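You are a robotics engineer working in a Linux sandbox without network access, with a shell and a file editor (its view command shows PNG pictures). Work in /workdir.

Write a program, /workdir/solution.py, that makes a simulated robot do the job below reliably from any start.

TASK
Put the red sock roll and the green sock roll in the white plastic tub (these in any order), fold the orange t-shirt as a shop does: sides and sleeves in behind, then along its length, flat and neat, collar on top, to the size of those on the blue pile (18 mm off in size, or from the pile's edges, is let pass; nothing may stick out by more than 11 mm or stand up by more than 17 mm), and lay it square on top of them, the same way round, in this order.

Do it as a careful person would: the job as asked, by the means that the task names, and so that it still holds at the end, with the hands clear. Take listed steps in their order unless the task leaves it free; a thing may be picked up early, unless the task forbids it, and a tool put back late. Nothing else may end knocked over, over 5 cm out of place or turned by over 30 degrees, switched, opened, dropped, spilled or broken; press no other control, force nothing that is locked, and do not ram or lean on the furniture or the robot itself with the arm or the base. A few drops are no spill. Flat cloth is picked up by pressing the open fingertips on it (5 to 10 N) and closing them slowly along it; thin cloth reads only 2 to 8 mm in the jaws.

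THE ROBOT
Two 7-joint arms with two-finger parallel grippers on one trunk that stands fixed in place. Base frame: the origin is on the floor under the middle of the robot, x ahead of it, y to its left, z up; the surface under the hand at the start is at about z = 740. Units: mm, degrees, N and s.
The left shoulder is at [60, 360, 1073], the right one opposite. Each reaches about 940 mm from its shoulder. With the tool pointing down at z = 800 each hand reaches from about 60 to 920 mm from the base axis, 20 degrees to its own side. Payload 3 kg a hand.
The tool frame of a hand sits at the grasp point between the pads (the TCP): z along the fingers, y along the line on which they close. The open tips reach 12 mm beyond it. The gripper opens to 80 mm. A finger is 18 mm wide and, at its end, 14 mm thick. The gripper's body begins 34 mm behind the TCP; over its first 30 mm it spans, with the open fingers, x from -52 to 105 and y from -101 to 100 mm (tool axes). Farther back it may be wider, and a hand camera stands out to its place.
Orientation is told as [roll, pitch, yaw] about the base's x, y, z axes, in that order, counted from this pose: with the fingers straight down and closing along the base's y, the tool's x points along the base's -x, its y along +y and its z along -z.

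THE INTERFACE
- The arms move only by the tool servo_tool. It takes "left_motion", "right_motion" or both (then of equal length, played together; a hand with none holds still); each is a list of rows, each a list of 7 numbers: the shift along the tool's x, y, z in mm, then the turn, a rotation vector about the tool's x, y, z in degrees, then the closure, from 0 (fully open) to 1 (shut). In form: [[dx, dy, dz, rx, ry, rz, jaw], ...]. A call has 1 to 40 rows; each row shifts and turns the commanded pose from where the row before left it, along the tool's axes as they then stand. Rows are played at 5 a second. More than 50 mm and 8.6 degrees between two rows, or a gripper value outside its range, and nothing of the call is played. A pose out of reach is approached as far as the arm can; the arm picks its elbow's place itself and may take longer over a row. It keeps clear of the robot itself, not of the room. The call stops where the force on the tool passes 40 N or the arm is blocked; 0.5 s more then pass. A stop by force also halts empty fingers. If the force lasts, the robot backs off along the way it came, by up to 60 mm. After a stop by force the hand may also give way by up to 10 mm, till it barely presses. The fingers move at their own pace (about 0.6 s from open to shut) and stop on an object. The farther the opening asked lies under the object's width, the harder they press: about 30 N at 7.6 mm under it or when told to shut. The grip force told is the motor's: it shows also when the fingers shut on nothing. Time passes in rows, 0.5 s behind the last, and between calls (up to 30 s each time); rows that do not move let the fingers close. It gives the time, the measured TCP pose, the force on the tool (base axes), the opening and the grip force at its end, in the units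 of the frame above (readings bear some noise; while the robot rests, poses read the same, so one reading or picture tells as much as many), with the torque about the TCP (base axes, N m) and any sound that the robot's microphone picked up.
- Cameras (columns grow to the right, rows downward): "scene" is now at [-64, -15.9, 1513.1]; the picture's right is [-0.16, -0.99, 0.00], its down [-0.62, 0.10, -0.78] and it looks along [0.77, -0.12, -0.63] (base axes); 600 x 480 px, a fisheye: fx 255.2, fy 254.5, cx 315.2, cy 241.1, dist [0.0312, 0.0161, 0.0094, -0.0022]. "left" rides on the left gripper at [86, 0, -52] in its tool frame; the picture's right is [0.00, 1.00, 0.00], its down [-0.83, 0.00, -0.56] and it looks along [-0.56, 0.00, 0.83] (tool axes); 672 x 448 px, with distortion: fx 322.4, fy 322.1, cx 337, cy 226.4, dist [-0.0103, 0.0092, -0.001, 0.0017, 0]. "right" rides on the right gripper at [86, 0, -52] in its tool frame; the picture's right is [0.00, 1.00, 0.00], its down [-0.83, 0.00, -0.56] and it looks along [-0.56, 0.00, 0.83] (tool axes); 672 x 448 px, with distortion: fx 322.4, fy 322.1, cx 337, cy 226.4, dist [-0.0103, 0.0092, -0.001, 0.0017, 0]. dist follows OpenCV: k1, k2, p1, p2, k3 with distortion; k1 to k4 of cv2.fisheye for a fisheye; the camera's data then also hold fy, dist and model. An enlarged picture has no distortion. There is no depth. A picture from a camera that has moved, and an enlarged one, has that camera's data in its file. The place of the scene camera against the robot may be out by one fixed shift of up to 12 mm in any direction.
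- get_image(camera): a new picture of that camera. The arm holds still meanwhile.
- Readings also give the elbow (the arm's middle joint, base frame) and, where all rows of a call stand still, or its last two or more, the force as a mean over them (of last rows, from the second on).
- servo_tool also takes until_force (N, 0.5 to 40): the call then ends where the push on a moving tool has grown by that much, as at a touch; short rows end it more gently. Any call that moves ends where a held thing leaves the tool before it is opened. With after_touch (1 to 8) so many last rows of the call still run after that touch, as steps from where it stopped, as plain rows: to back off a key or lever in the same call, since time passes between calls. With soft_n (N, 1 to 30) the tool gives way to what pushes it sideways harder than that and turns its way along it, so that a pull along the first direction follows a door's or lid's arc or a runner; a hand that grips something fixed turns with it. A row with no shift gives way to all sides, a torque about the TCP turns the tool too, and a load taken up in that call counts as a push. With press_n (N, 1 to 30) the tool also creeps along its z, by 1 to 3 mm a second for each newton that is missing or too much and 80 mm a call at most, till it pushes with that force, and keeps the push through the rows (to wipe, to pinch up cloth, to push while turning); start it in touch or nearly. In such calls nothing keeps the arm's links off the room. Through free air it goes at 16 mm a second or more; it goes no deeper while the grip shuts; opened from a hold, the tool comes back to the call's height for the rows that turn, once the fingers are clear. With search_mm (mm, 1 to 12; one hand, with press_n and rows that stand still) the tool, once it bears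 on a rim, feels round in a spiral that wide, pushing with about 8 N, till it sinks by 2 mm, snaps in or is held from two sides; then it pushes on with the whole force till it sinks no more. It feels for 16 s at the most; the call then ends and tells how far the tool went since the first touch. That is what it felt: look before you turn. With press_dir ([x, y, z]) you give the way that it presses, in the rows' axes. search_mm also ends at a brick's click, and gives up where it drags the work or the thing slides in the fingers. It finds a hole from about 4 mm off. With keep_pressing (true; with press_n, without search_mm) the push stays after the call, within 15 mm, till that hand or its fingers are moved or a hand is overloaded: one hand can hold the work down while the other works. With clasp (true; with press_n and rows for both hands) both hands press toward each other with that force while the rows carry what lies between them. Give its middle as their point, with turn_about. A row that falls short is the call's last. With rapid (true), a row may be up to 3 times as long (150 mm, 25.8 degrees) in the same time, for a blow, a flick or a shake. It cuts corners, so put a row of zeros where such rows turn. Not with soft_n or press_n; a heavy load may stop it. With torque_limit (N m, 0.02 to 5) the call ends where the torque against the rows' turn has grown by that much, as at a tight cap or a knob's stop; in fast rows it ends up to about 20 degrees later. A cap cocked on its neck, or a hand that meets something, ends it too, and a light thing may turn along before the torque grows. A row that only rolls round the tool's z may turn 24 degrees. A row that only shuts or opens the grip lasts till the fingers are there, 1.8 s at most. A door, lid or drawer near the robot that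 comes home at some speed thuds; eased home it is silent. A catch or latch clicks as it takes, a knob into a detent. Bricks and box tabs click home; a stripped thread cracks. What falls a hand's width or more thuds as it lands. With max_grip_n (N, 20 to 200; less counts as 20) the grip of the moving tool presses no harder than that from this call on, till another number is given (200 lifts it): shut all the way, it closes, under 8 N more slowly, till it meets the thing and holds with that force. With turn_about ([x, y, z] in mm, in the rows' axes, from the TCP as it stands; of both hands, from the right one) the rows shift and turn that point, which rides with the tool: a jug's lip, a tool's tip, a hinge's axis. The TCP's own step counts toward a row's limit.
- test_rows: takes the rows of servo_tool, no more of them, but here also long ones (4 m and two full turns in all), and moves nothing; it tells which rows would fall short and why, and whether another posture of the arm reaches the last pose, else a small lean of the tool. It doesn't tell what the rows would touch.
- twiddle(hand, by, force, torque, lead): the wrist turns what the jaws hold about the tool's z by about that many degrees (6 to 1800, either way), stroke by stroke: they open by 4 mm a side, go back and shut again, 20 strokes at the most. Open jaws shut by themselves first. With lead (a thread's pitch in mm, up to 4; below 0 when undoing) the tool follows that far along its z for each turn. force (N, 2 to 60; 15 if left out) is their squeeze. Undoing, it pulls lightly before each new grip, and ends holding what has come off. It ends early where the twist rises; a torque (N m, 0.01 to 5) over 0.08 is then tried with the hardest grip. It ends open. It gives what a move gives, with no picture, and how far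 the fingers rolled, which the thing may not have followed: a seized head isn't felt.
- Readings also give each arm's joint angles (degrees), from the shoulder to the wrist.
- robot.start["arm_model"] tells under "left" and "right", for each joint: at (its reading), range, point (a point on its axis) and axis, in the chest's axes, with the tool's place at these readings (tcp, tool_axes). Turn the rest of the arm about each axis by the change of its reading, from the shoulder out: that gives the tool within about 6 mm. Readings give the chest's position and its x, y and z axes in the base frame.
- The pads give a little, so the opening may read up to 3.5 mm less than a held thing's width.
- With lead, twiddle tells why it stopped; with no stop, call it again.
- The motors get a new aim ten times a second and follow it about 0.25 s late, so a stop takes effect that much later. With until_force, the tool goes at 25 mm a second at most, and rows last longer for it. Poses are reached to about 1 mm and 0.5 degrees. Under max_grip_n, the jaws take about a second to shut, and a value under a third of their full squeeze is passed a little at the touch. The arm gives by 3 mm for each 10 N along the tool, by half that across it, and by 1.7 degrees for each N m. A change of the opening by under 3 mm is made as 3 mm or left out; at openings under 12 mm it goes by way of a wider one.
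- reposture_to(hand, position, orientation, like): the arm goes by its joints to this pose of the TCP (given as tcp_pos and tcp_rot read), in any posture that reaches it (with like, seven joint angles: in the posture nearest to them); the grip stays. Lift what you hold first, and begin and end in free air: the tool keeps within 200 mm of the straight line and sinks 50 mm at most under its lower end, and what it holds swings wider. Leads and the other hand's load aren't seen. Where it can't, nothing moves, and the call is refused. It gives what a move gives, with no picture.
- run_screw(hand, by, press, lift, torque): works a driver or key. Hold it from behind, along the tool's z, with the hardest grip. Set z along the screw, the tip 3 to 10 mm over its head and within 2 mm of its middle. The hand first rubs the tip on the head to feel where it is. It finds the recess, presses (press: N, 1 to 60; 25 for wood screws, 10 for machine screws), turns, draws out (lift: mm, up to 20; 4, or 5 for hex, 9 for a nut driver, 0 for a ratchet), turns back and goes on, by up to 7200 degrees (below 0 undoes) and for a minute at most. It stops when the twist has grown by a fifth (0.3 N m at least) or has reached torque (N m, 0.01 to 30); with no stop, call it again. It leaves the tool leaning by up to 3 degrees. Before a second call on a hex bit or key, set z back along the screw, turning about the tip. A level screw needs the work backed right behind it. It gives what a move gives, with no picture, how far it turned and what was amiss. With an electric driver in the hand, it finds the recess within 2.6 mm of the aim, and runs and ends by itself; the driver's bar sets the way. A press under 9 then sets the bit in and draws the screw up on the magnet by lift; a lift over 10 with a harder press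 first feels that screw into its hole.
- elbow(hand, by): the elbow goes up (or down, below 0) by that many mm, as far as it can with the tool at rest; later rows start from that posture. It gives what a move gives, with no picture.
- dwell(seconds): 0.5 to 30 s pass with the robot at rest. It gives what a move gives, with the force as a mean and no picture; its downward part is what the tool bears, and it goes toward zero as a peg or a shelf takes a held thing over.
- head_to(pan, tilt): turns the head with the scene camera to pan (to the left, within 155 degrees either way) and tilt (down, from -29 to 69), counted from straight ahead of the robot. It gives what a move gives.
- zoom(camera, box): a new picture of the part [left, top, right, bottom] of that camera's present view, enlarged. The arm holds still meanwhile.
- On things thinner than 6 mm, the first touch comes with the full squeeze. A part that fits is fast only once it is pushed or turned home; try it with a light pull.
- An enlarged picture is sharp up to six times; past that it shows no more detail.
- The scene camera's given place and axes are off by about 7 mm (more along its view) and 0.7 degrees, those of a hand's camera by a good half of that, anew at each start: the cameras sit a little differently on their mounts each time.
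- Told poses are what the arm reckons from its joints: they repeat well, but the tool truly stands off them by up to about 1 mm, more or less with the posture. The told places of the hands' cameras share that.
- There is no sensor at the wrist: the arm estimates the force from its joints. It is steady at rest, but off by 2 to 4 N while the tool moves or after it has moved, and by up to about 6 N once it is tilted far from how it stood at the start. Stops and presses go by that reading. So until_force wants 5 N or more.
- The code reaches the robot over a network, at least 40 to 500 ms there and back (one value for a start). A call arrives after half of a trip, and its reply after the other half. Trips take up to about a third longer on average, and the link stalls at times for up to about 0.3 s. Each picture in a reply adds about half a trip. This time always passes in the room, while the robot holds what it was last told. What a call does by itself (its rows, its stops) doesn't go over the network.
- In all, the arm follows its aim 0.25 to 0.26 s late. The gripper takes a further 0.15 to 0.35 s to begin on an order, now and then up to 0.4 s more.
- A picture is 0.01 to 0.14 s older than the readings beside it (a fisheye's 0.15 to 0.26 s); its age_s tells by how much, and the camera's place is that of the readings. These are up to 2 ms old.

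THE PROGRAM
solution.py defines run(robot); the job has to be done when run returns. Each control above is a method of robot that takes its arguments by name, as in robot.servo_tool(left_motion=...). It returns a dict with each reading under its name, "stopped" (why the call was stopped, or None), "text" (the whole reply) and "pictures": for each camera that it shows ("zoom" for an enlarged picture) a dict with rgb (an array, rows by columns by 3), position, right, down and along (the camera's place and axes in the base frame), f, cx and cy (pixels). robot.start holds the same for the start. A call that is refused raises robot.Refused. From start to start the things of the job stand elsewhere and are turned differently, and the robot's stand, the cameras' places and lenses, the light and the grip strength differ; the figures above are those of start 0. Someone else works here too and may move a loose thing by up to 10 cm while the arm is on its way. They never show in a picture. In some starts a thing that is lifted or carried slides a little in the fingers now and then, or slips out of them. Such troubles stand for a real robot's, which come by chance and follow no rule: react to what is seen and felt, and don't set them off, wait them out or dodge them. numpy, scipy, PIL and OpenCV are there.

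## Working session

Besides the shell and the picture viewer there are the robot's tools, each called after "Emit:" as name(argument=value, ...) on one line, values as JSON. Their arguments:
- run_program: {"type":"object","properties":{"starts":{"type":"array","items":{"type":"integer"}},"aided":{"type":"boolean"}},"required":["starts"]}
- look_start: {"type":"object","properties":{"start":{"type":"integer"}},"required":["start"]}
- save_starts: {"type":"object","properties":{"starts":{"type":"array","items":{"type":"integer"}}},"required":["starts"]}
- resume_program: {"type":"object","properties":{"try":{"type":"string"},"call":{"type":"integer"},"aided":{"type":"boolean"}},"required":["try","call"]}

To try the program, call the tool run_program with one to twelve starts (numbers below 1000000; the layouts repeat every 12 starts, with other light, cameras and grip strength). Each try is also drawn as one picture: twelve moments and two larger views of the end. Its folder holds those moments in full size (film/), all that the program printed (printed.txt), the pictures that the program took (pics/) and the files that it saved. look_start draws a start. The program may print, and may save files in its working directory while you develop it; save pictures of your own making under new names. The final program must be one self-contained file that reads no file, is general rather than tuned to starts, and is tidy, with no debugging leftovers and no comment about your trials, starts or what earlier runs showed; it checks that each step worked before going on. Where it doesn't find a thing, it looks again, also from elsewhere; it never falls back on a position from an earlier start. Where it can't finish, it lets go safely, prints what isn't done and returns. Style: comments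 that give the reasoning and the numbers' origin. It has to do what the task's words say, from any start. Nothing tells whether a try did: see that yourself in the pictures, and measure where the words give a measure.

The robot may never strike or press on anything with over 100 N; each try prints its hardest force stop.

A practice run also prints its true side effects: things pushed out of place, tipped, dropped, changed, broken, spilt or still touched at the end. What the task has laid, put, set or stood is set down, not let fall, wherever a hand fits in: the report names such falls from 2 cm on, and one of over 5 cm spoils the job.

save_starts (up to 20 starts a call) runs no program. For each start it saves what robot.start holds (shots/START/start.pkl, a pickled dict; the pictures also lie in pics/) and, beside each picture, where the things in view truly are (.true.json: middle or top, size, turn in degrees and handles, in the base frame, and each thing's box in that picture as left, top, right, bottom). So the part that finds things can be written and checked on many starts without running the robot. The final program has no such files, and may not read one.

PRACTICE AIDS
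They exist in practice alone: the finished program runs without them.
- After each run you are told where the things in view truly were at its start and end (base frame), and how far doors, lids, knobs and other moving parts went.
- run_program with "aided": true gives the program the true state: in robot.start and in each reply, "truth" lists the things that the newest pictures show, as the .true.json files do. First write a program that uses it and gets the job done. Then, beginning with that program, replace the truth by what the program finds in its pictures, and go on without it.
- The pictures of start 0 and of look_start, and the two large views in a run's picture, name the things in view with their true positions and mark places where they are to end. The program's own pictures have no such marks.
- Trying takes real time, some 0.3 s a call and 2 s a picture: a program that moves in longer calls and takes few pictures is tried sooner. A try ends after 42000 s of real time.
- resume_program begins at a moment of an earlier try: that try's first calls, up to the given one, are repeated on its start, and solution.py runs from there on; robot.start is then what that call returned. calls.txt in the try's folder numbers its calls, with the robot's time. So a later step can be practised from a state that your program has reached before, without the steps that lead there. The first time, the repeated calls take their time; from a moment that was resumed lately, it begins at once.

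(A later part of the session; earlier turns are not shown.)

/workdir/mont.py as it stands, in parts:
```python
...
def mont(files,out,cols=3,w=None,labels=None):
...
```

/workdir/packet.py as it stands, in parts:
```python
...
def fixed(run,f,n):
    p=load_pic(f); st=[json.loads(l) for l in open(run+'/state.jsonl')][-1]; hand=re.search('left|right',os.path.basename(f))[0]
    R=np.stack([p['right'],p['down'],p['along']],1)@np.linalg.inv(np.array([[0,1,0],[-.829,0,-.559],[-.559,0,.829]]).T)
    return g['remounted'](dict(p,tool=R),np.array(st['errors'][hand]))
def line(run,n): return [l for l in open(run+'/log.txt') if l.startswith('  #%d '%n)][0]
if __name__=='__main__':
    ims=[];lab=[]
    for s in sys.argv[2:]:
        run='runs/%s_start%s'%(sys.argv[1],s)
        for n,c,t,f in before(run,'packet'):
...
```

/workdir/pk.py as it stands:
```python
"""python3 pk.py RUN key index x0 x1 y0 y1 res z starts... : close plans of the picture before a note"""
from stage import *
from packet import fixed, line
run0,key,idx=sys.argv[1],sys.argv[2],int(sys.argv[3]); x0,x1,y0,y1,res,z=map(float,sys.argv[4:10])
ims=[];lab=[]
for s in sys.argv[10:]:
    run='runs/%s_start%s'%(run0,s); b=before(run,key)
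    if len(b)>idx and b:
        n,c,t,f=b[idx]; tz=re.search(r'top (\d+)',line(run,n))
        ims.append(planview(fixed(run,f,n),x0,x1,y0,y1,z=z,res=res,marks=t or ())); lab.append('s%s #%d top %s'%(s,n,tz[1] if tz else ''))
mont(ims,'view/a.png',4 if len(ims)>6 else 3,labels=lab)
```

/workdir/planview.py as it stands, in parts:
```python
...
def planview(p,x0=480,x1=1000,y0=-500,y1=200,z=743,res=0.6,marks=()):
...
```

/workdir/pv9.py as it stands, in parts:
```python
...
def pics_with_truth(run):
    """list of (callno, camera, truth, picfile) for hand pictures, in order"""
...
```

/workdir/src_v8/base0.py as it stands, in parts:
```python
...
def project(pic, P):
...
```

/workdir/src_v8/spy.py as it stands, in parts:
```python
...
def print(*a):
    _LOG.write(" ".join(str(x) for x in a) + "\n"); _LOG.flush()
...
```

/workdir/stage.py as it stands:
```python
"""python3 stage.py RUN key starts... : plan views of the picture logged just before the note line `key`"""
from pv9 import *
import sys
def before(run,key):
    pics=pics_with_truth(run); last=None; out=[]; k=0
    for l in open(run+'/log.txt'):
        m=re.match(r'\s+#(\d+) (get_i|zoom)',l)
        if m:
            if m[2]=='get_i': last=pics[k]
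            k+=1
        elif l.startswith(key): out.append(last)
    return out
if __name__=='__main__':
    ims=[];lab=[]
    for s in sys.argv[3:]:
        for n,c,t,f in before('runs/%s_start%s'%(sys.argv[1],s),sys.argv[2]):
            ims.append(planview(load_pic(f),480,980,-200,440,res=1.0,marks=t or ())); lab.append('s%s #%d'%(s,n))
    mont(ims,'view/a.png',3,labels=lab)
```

```bash
cd /workdir && grep -E "^(spread|room|sleeve|variant|TROUBLE)" runs/020_start6/log.txt | cut -c1-200; grep -E "^spread" -B6 runs/020_start6/log.txt | grep -v get_i | cut -c1-250 | sed -n 1,24p; python3 - <<'E'
from packet import *
ims=[];lab=[]
for s in (6,8,3):
    run='runs/020_start%d'%s
    for n,c,t,f in before(run,'spread'):
        ims.append(planview(fixed(run,f,n),480,1000,-180,480,z=744,res=1.1,marks=t or ())); lab.append('s%d #%d'%(s,n))
mont(ims,'view/a.png',3,labels=lab)
E
for s in 0 1 2 3 4 5 6 7 8 9 10 11; do echo s$s $(grep -E "^room" runs/020_start$s/log.txt | cut -c1-200); grep ^spread runs/020_start$s/log.txt; done
```

```text
variant 6 side 12.0 30.0 20.0 g 20.0 205.0 nose 26.0 120.0 20.0 ('right',)
room [[1058.5  467.2] 0.0 314x234] [[ 690.1 -420.1] 3.4 230x206] 186.689
sleeve [[618.1 -87.8] 43.2 m2.4] [[627.1 230.1] -82.6 m5.5]
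spread [[745.8 -51.9] 74.9 m0.8] [[716.5 -66.3] 65.3 m2.2] 421.294 0.098
spread [[812.6 -80.8] 100.5 m1.2] [[900.2 -32.1] 118.3 m2.7] 404.285 0.014
spread [[793.1 -76.3] 90.3 m1.1] [[872.7 -71.3] 103.0 m0.9] 396.056 0.093
spread [[802.7 -66.5] 89.0 m1.5] [[906.4 -34.8] 107.2 m2.1] 403.549 0.016
TROUBLE the shirt does not lie open
  #88 servo t=222.0(+4.3) w=4149 8r press_n R[574  25 755][ 0  0 43] w3.2 F[1 0 8] e[ 301 -217 1241] 
  #89 servo t=225.2(+3.2) w=4268 12r  L[ 620  395 1215][  0   0 -85] w4.2 F[-1 -1 -1] e[ 140  363 1390] R[ 621  -21 1152][ 0  0 85] w3.2 F[-1  2  0] e[ 222 -287 1347] 
  #90 servo t=226.5(+1.3) w=4313 2r until_force L[ 620  400 1217][  0   0 -85] w4.2 F[-1 -1 -1] e[ 143  366 1389] R[ 620  -27 1156][ 0  0 85] w3.2 F[-1  2  0] e[ 217 -291 1351] 
  #91 servo t=233.1(+6.6) w=4696 25r  L[879 400 882][  8   0 -85] w48.0 F[-2  0  0] e[ 375  419 1135] R[828 -28 867][-12  -6  86] w47.8 F[0 2 0] e[ 362 -249 1132] 
  #92 servo t=237.6(+4.5) w=4720 14r  L[ 672  167 1115][ 0 10  0] w78.0 F[-1  0  0] e[ 266  353 1326] R[ 502 -539 1044][0 0 0] w79.8 F[-1  1  1] e[  82 -374 1399] 
spread [[745.8 -51.9] 74.9 m0.8] [[716.5 -66.3] 65.3 m2.2] 421.294 0.098
--
  #95 servo t=250.8(+7.3) w=5188 8r press_n L[812 408 758][   6   12 -112] w2.0 F[1 2 9] e[ 362  458 1151] R[648  20 755][ 0  0 67] w3.8 F[1 1 8] e[ 335 -235 1196] 
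  #96 servo t=253.8(+3.0) w=5287 11r  L[ 621  397 1153][  0   0 -85] w2.0 F[ 0  0 -2] e[ 142  365 1389] R[ 622  -20 1151][ 0  1 85] w3.8 F[0 2 0] e[ 227 -291 1345] 
  #97 servo t=255.1(+1.3) w=5319 2r until_force L[ 620  400 1158][  0   0 -85] w2.0 F[ 0  0 -2] e[ 142  365 1389] R[ 620  -27 1157][ 0  0 85] w3.8 F[ 0  0 -1] e[ 223 -294 1348] 
  #98 servo t=262.2(+7.1) w=5511 27r  L[839 402 866][  0   0 -85] w48.2 F[ 0  0 -1] e[ 369  432 1152] R[868 -28 867][-23 -12  88] w47.5 F[0 1 2] e[ 367 -257 1111] 
  #99 servo t=266.2(+4.0) w=5521 15r  L[ 673  165 1116][ 0 10  0] w80.0 F[-1  0 -1] e[ 265  348 1327] R[ 497 -539 1040][0 0 0] w79.5 F[0 1 0] e[  80 -367 1399] 
spread [[812.6 -80.8] 100.5 m1.2] [[900.2 -32.1] 118.3 m2.7] 404.285 0.014
--
  #102 servo t=278.5(+7.3) w=5728 8r press_n L[579 329 755][  0   0 -73] w3.8 F[2 1 8] e[ 294  436 1288] R[695 -56 755][  0   0 107] w4.0 F[-1  0  8] e[ 356 -284 1188] 
  #103 servo t=281.5(+3.0) w=5820 10r  L[ 620  394 1153][  0   0 -85] w3.5 F[-2  0 -1] e[ 142  365 1389] R[ 620  -22 1152][ 0  0 85] w4.0 F[0 0 0] e[ 226 -296 1347] 
  #104 servo t=282.7(+1.2) w=5853 2r until_force L[ 621  400 1156][  0   0 -85] w3.5 F[-1 -1 -1] e[ 142  366 1389] R[ 621  -27 1157][ 0  0 85] w4.0 F[0 1 1] e[ 223 -298 1349] 
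  #105 servo t=290.3(+7.6) w=6024 27r  L[840 398 867][  0   0 -85] w47.5 F[-1  1  0] e[ 370  421 1156] R[866 -29 865][-23 -12  87] w48.2 F[1 1 1] e[ 368 -259 1113] 
  #106 servo t=294.8(+4.5) w=6039 14r  L[ 671  168 1114][ 0 10  0] w78.0 F[ 0  0 -1] e[ 259  341 1331] R[ 503 -540 1044][0 0 0] w80.0 F[0 1 0] e[  86 -367 1398] 
spread [[793.1 -76.3] 90.3 m1.1] [[872.7 -71.3] 103.0 m0.9] 396.056 0.093
--
  #109 servo t=303.4(+2.9) w=6299 8r press_n L[660 362 755][  0   0 -87] w3.2 F[-1  2  8] e[ 319  445 1253] R[681 -34 755][ 0  0 93] w3.5 F[ 0 -1  8] e[ 354 -278 1189] 
  #110 servo t=306.2(+2.8) w=6400 10r  L[ 621  395 1153][  0   0 -85] w3.2 F[-1 -1 -1] e[ 142  365 1389] R[ 619  -21 1152][ 0  0 85] w3.2 F[ 0  1 -1] e[ 228 -299 1346] 
  #111 servo t=307.6(+1.4) w=6456 2r until_force L[ 620  400 1156][  0   0 -85] w3.2 F[-1 -1  0] e[ 142  366 1389] R[ 620  -27 1157][ 0  0 85] w3.2 F[ 0  1 -1] e[ 225 -302 1349] 
s0 room [[1060.8 354. ] 0.0 318x235] [[ 694.8 -419.2] 19.2 232x207] 126.5
spread [[ 750.6 -124.3] 83.8 m1.4] [[ 734.5 -130.4] 78.1 m1.0] 429.352 0.097
spread [[ 828.8 -136.9] 97.2 m1.0] [[ 818.5 -134. ] 95.6 m0.6] 434.087 0.006
s1 room [[1057.8 323.2] 0.0 312x234] [[ 680.6 -418.9] 9.5 230x206] 126.5
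spread [[ 745.4 -123. ] 85.3 m1.5] [[ 718.6 -135.4] 78.3 m1.2] 423.898 0.099
spread [[ 826.8 -134.2] 97.6 m1.1] [[ 816.  -131.9] 95.9 m0.8] 433.885 0.009
s2 room [[1060.8 219. ] 0.0 318x236] [[ 680.7 -527.5] -6.3 231x206] 117.0
spread [[ 753.5 -122.2] 86.3 m0.9] [[ 723.7 -139. ] 75.4 m1.5] 425.721 0.097
spread [[ 837.8 -146.3] 98.5 m1.1] [[ 817.7 -148.2] 95.8 m1.0] 432.702 0.009
s3 room [[1057.8 293.2] 0.0 315x237] [[ 690.2 -426.4] 1.2 229x207] 126.5
spread [[ 756.8 -114. ] 86.7 m0.8] [[ 738.3 -129.9] 78.7 m1.1] 423.875 0.097
spread [[ 823.3 -138.2] 96.6 m0.8] [[ 807.9 -136.8] 94.6 m1.2] 433.706 0.01
s4 room [[1057. 257.2] 0.0 314x234] [[ 675.1 -484.7] -4.2 232x207] 126.5
spread [[ 748.  -121.9] 85.2 m1.1] [[ 729.4 -131.6] 78.2 m1.0] 427.693 0.099
spread [[ 825.7 -136.1] 97.9 m0.9] [[ 815.1 -133.2] 95.8 m0.7] 435.136 0.011
s5 room [[1057.8 259.5] 0.0 315x236] [[ 679.8 -413.5] 3.1 230x208] 126.5
spread [[ 755.9 -117.1] 89.7 m1.4] [[ 675.3 -155.8] 68.4 m0.9] 408.442 0.096
spread [[ 829.4 -132.2] 98.9 m1.0] [[ 822.1 -127.8] 97.5 m0.8] 435.052 0.006
s6 room [[1058.5 467.2] 0.0 314x234] [[ 690.1 -420.1] 3.4 230x206] 186.689
spread [[745.8 -51.9] 74.9 m0.8] [[716.5 -66.3] 65.3 m2.2] 421.294 0.098
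spread [[812.6 -80.8] 100.5 m1.2] [[900.2 -32.1] 118.3 m2.7] 404.285 0.014
spread [[793.1 -76.3] 90.3 m1.1] [[872.7 -71.3] 103.0 m0.9] 396.056 0.093
spread [[802.7 -66.5] 89.0 m1.5] [[906.4 -34.8] 107.2 m2.1] 403.549 0.016
s7 room [[1055.5 308.2] 0.0 313x234] [[ 692.6 -419.1] 9.8 230x207] 126.5
spread [[ 748.2 -122.2] 83.3 m1.3] [[ 736.7 -126.6] 79.6 m1.1] 428.083 0.098
spread [[ 828.3 -138.3] 97.6 m0.7] [[ 824.7 -131.7] 97.3 m0.8] 434.619 0.007
s8 room [[1057.8 402.8] 0.0 315x234] [[ 690.3 -419.3] 2.6 231x207] 126.5
spread [[ 748.5 -129.1] 85.7 m1.6] [[1008.2 -163.2] 76.5 m6.1] 542.913 0.099
s9 room [[1057. 324.8] 0.0 314x234] [[ 696.7 -432.2] 3.0 229x208] 126.5
spread [[ 750.3 -130.7] 85.7 m1.8] [[ 704.4 -151.2] 73.5 m1.3] 419.975 0.099
spread [[ 829.3 -133. ] 98.7 m1.3] [[ 819.4 -130. ] 97.7 m0.7] 433.507 0.007
s10 room [[1059.2 423.7] 0.0 315x234] [[ 669.5 -422.2] 2.1 230x206] 126.5
spread [[ 742.6 -125.9] 84.7 m2.1] [[ 697.8 -142.9] 72.7 m1.4] 422.846 0.098
spread [[ 824.8 -136.2] 97.8 m1.0] [[ 812.  -135.4] 95.5 m0.6] 433.527 0.01
s11 room [[1056.6 224.9] -0.8 314x234] [[ 677.3 -510.8] 1.7 231x206] 117.0
spread [[ 743.6 -122.7] 86.6 m0.9] [[ 706.5 -151.4] 72.2 m1.7] 418.042 0.098
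spread [[ 822.8 -142. ] 97.3 m0.8] [[ 810.6 -138.8] 95.2 m0.9] 435.566 0.015
```

View /workdir/view/a.png

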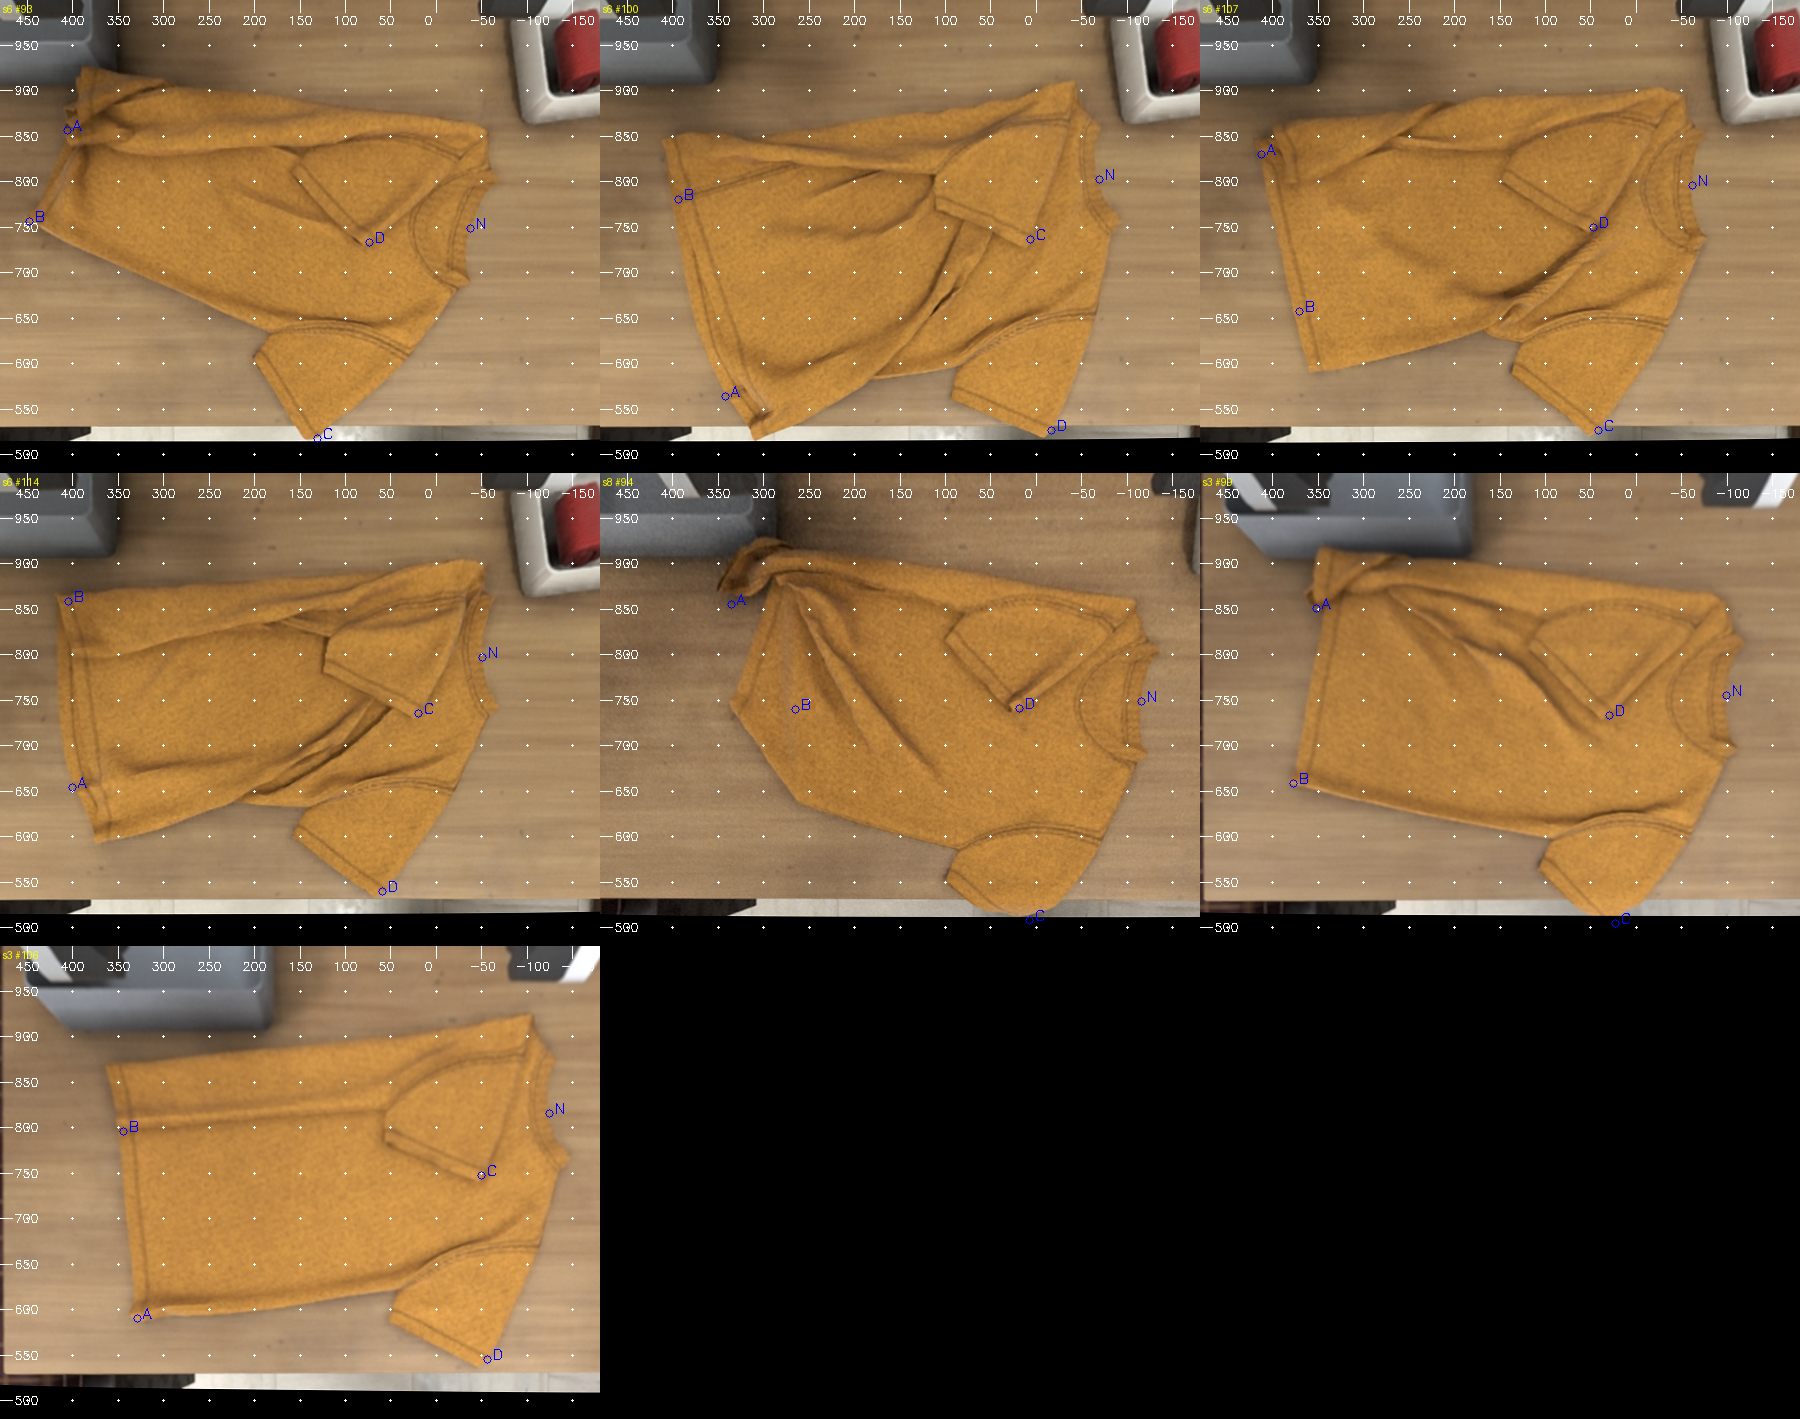

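```bash
cd /workdir && python3 - <<'E'
import re,glob
for r in ('020','018','013'):
  for s in range(12):
    try: L=open('runs/%s_start%d/log.txt'%(r,s)).read().split('\n')
    except: continue
    out=[]
    for l in L:
        if 'press_n' in l:
            out.append('/'.join(h+w for h,w in re.findall(r'([LR])\[[^\]]*\]\[[^\]]*\] w([\d.]+)',l)))
        elif l.startswith(('spread','strip','packet','far fold','sleeve')): out.append(l[:3].upper())
    print(r,s,' '.join(out))
E
```

```text
020 0 R4.5 L4.5 SLE R3.9 SPR L3.9/R3.6 SPR FAR L3.6/R3.0 STR L2.1/R0.0
020 1 R3.6 L4.0 SLE R3.4 SPR L4.0/R3.8 SPR FAR L2.9/R1.7 STR L2.5/R2.7 PAC PAC R2.3
020 2 R4.2 L4.8 SLE R4.2 SPR L4.2/R3.6 SPR FAR L4.0/R2.0 STR L2.0/R2.0 PAC PAC L7.6/R6.8
020 3 R4.2 L5.2 SLE R3.6 SPR L3.6/R4.4 SPR FAR L2.6/R2.1 STR L1.6/R2.9 PAC PAC L8.1/R7.5
020 4 R3.6 L6.4 SLE R4.0 SPR L4.0/R4.0 SPR FAR L3.2/R3.2 STR L2.4/R1.6 PAC PAC L6.8/R1.6
020 5 R3.7 L4.4 SLE R4.1 SPR L3.7/R3.7 SPR FAR L2.4/R1.7 STR L3.1/R2.0 PAC PAC L4.4/R8.2
020 6 R3.5 L4.8 SLE R3.2 SPR L2.0/R3.8 SPR L3.8/R4.0 SPR L3.2/R3.5 SPR
020 7 R3.5 L3.9 SLE R4.3 SPR L4.3/R3.9 SPR FAR L2.0/R2.0 STR L2.3/R0.0
020 8 R4.7 L6.5 SLE R4.0 SPR
020 9 R3.9 L3.5 SLE R3.9 SPR L3.9/R3.5 SPR FAR L2.3/R2.0 STR L2.0/R1.6 PAC PAC L37.1/R37.1
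020 10 R3.9 L3.5 SLE R3.9 SPR L3.1/R3.9 SPR FAR L4.3/R2.7 STR L2.3/R0.0 R2.7 PAC PAC L4.7/R4.7
020 11 R3.8 L4.1 SLE R4.0 SPR L4.0/R3.8 SPR FAR L2.3/R2.2 STR L2.2/R1.8 PAC PAC L5.8/R6.5
018 0 
018 1 R3.6 L3.8 SLE R4.0 SPR
018 2 R4.0 L5.0 SLE R4.0 SPR L4.0/R4.0 SPR FAR L4.4/R3.6 STR L3.2/R3.2 PAC PAC
018 3 R4.2 L3.9 SLE R4.4 SPR L3.4/R3.9 SPR L3.4/R3.9 SPR L4.4/R4.4 SPR FAR L3.1/R3.6 STR L2.1/R2.9
018 4 R4.0 L4.4 SLE R3.6 SPR L4.4/R4.0 SPR FAR L3.6/R3.6 STR L3.2/R2.8 PAC PAC
018 5 R4.4 L8.2 SLE R4.1 SPR L4.4/R4.1 SPR FAR L3.1/R4.1 STR L3.1/R4.1 PAC PAC
018 6 R3.5 L4.5 SLE R3.8 SPR L3.5/R4.0 SPR FAR L5.0/R3.2 STR L3.2/R3.2 PAC PAC
018 7 R4.3 L3.5 SLE R3.1 SPR L3.9/R3.5 SPR FAR L3.5/R3.5 STR L2.0/R2.3 PAC PAC
018 8 R4.3 L3.7 SLE R3.7 SPR L4.3/R4.0 SPR FAR L5.9/R4.7 STR L3.7/R3.4 PAC PAC
018 9 R3.5 L5.1 SLE R3.9 SPR L3.9/R3.9 SPR FAR L3.5/R3.9 STR L2.0/R3.5 PAC PAC
018 10 
018 11 R3.8 L3.4 SLE R4.0 SPR L4.0/R4.0 SPR FAR L3.4/R3.4 STR
013 0 R3.9 L8.1 SLE R4.5 SPR L3.6/R3.9 L3.9/R4.2 STR L2.7/R4.2 PAC
013 1 
013 2 R3.6 L4.4 SLE R4.0 SPR L4.0/R4.2 L3.6/R4.0 STR L3.6/R4.8 PAC
013 3 R4.4 L4.7 SLE R4.4 SPR L4.4/R4.4 L3.6/R3.9 STR L6.2/R3.1 PAC
013 4 R3.6 L6.8 SLE R4.0 SPR L4.0/R4.0 L4.0/R3.6 STR L5.2/R4.0 PAC
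013 5 R3.7 L7.5 SLE R4.4 SPR L3.4/R3.7 L3.7/R3.7 STR L6.8/R4.8 PAC
013 6 R3.2 L4.0 SLE R3.2 SPR L4.0/R4.2 L3.5/R3.5 STR L4.8/R3.0 PAC
013 7 R3.5 L5.1 SLE R3.5 SPR L4.3/R3.9 L4.3/R4.3 STR L3.9/R3.9 PAC
013 8 R3.7 L5.6 SLE R4.0 SPR L5.0/R4.0 L4.7/R4.3 STR L3.1/R2.8 PAC
013 9 R3.5 L3.1 SLE R4.3 SPR
013 10 R3.5 L3.5 SLE R3.5 SPR L3.9/R3.9 L4.3/R4.3 STR L3.1/R3.1 PAC
013 11 R3.8 L4.1 SLE R4.0 SPR L4.1/R3.8 L4.1/R4.1 STR L2.7/R0.0 R4.1 PAC
```

```bash
cd /workdir && grep -h ^variant runs/018_start{2,4,5,6,7,8,9}/log.txt; sed -n '/^def run/,/try:/p' src/x13.py; python3 pk.py 018 packet 0 520 800 110 410 0.62 754 2 4 5 6 7 8 9; cp view/a.png view/b.png;  python3 pk.py 020 strip 0 510 800 -140 110 0.6 748 0 2 3 4 7 9 10 11
```

```text
variant 2 10.0 38.0 22.0 40.0 125.0 150.0
variant 4 10.0 38.0 0.0 30.0 100.0 120.0
variant 5 4.0 30.0 0.0 30.0 100.0 120.0
variant 6 10.0 38.0 22.0 30.0 100.0 120.0
variant 7 4.0 30.0 22.0 30.0 100.0 120.0
variant 8 10.0 38.0 0.0 50.0 125.0 175.0
variant 9 4.0 30.0 0.0 50.0 125.0 175.0
def run(robot):
    global SHOULDER_DEPTH, SHOULDER_PINCH, ARCH, STROKE, NOSE_PINCH, NOSE_LIFT
    cell = Cell(robot); arms = cell.arms
    n = which(robot)
    SHOULDER_DEPTH, SHOULDER_PINCH = ((10.0, 38.0), (4.0, 30.0))[n % 2]; STROKE = (0.0, 22.0)[n // 2 % 2]
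    NOSE_PINCH, NOSE_LIFT, ARCH = ((40.0, 125.0, 150.0), (30.0, 100.0, 120.0), (50.0, 125.0, 175.0))[n // 4]
    print("variant", n, SHOULDER_DEPTH, SHOULDER_PINCH, STROKE, NOSE_PINCH, NOSE_LIFT, ARCH)
    try:
```

View /workdir/view/b.png

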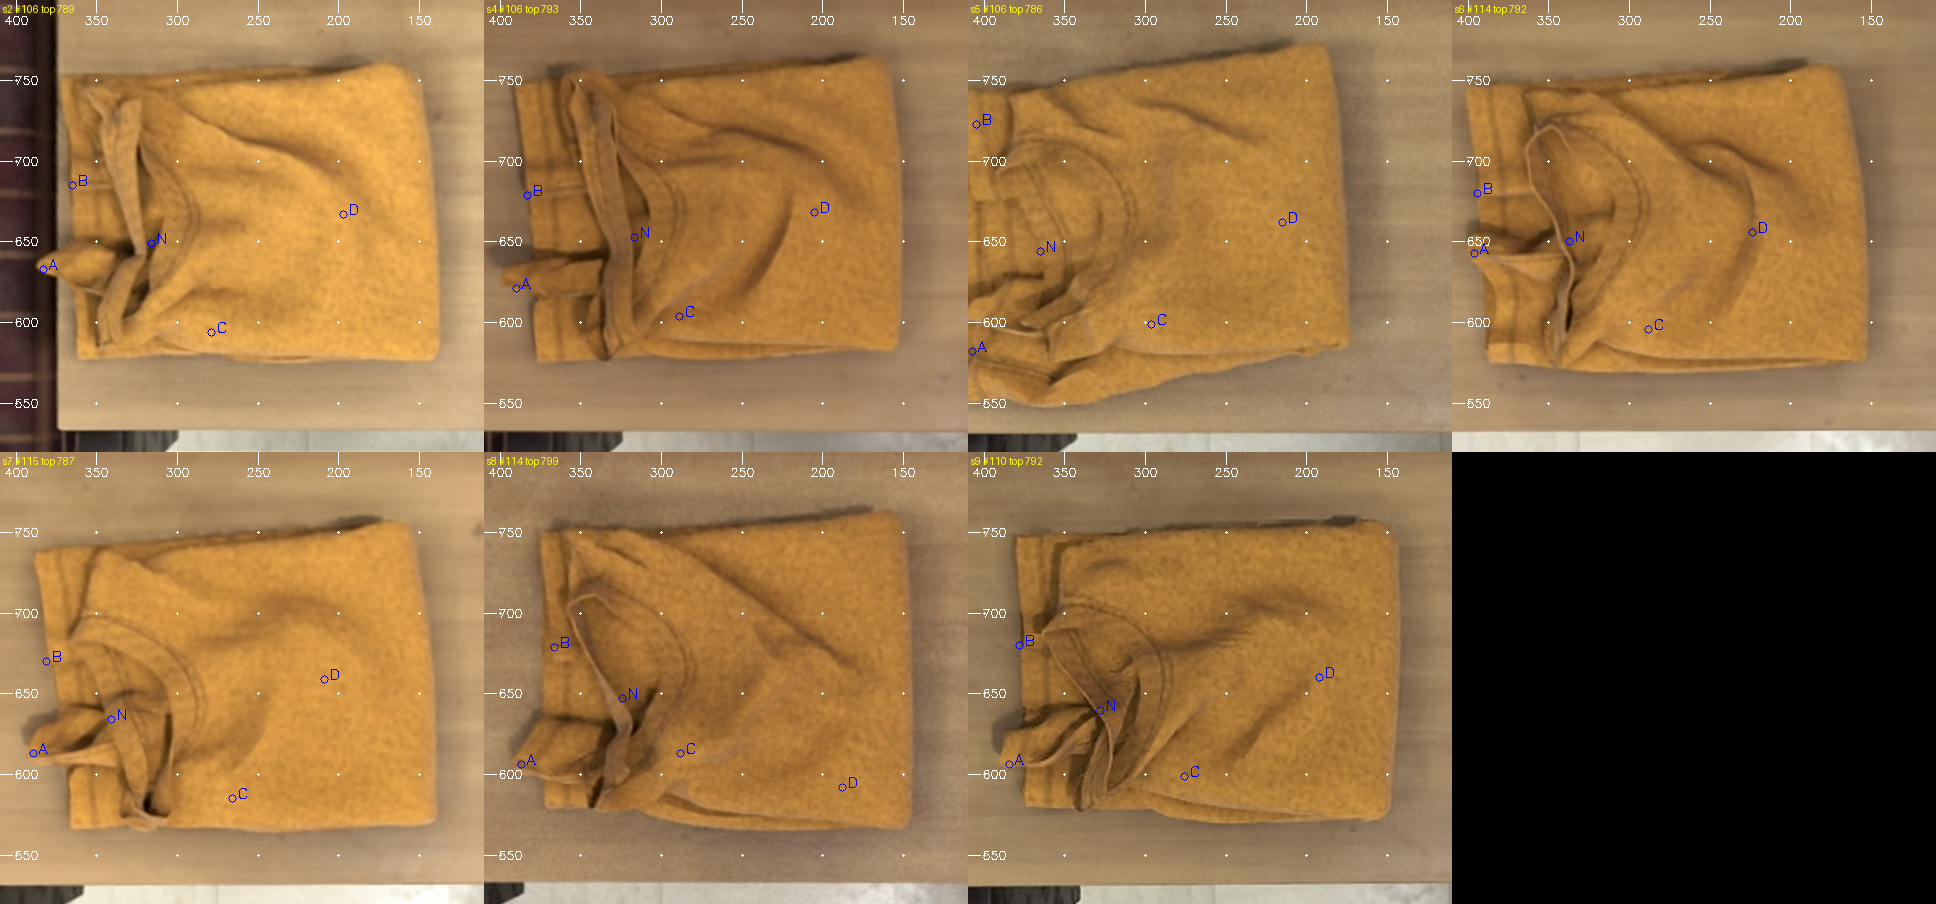

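View /workdir/view/a.png

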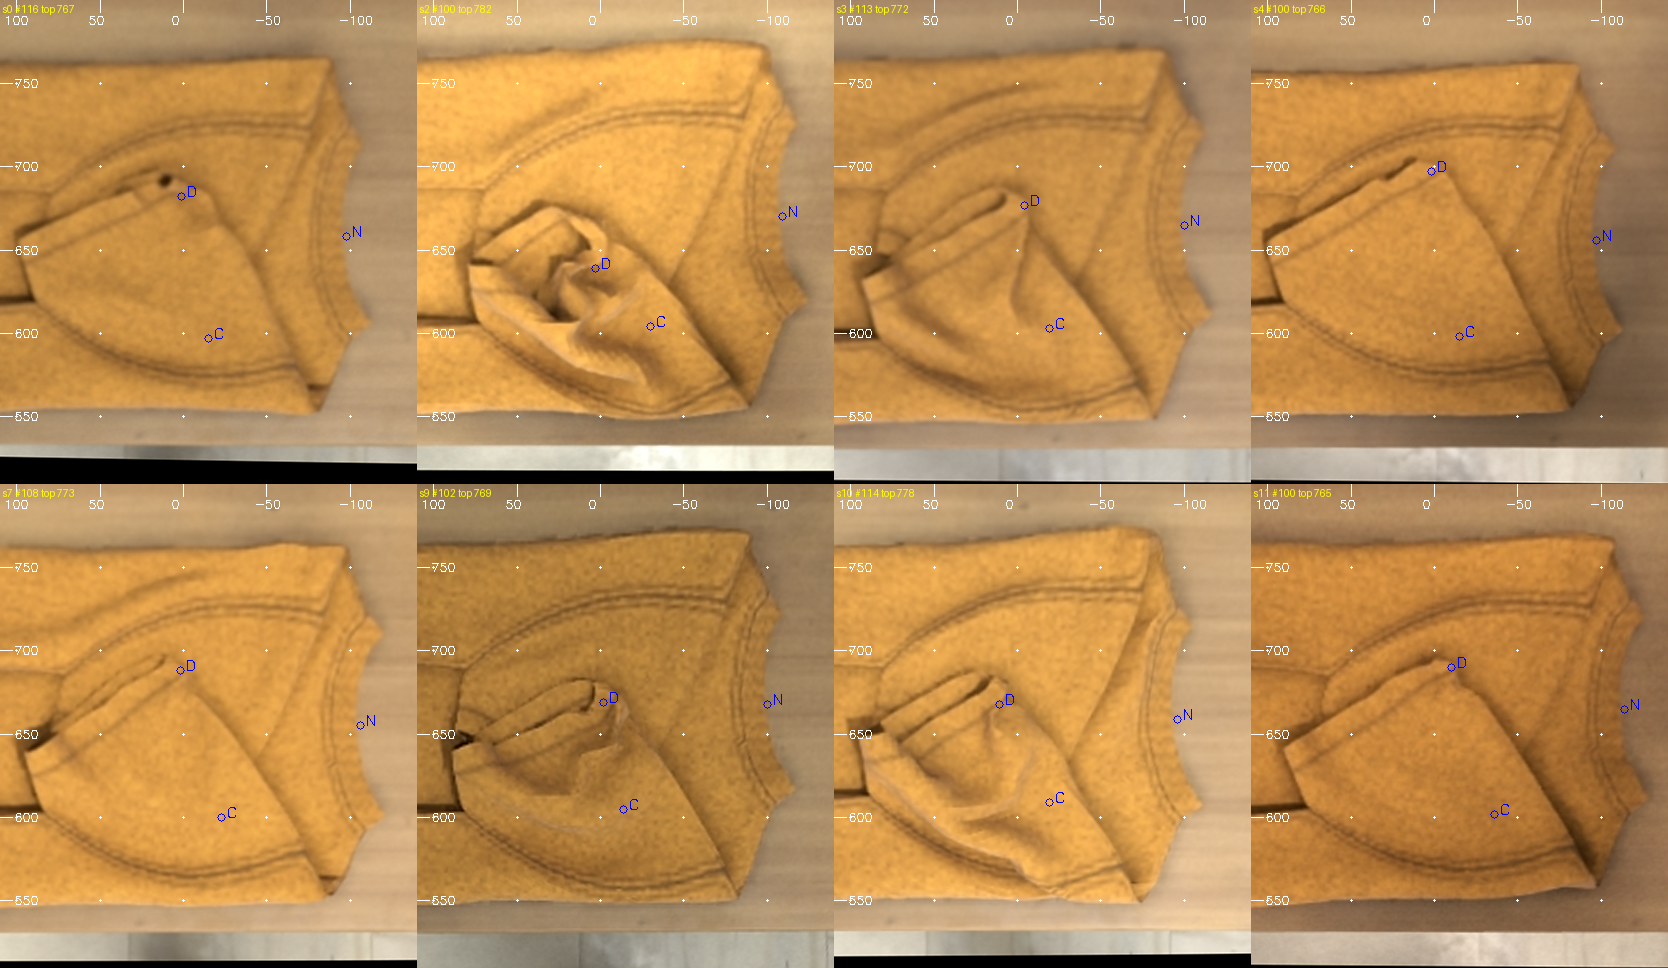

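```bash
cd /workdir && cat > hm2.py <<'E'
from packet import *
def relief(pics,x0,x1,y0,y1,zs,res=1.0,win=6):
    xs=np.arange(x1,x0,-res); ys=np.arange(y1,y0,-res); S=[]
    L=[np.log(p['rgb'].astype(np.float32).mean(2)+3) for p in pics]
    for z in zs:
        G=np.stack(np.broadcast_arrays(xs[:,None],ys[None,:],z),-1); W=[]
        for p,l in zip(pics,L):
            u,v=project(p,G); im=cv2.remap(l,u.astype(np.float32),v.astype(np.float32),cv2.INTER_CUBIC)
            im=cv2.GaussianBlur(im,(0,0),1.0/res)-cv2.GaussianBlur(im,(0,0),3.5/res)
            W.append(im/np.sqrt(cv2.GaussianBlur(im*im,(0,0),4/res)+1e-6))
        S.append(np.mean([cv2.GaussianBlur(W[a]*W[b],(0,0),win/res) for a in range(len(W)) for b in range(a)],0))
    S=np.array(S); return np.array(zs)[S.argmax(0)],S.max(0)
def colour(H,level): return cv2.applyColorMap(((H-level).clip(0,50)*5.1).astype(np.uint8),cv2.COLORMAP_JET)[...,::-1].copy()
if __name__=='__main__':
    ims=[];lab=[]
    for s in sys.argv[2:]:
        run='runs/%s_start%s'%(sys.argv[1],s); P=pics_with_truth(run); b=before(run,'strip')[0]; k=P.index(b)
        pics=[fixed(run,f,n) for n,c,t,f in P[k-1:k+1]]
        H,Q=relief(pics,520,800,-60,400,np.arange(734,790,1.0))
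        ims.append(planview(pics[1],520,800,-60,400,z=748,res=1.0)); lab.append('s'+s+re.search(r' top \d+',line(run,b[0]))[0])
        ims.append(colour(H,740)); lab.append('Q %.2f'%np.median(Q[45:-45,50:-50]))
    mont(ims,'view/a.png',4,labels=lab)
E
python3 hm2.py 020 0 2 3 5 9 11
```

```text
(no output)
```

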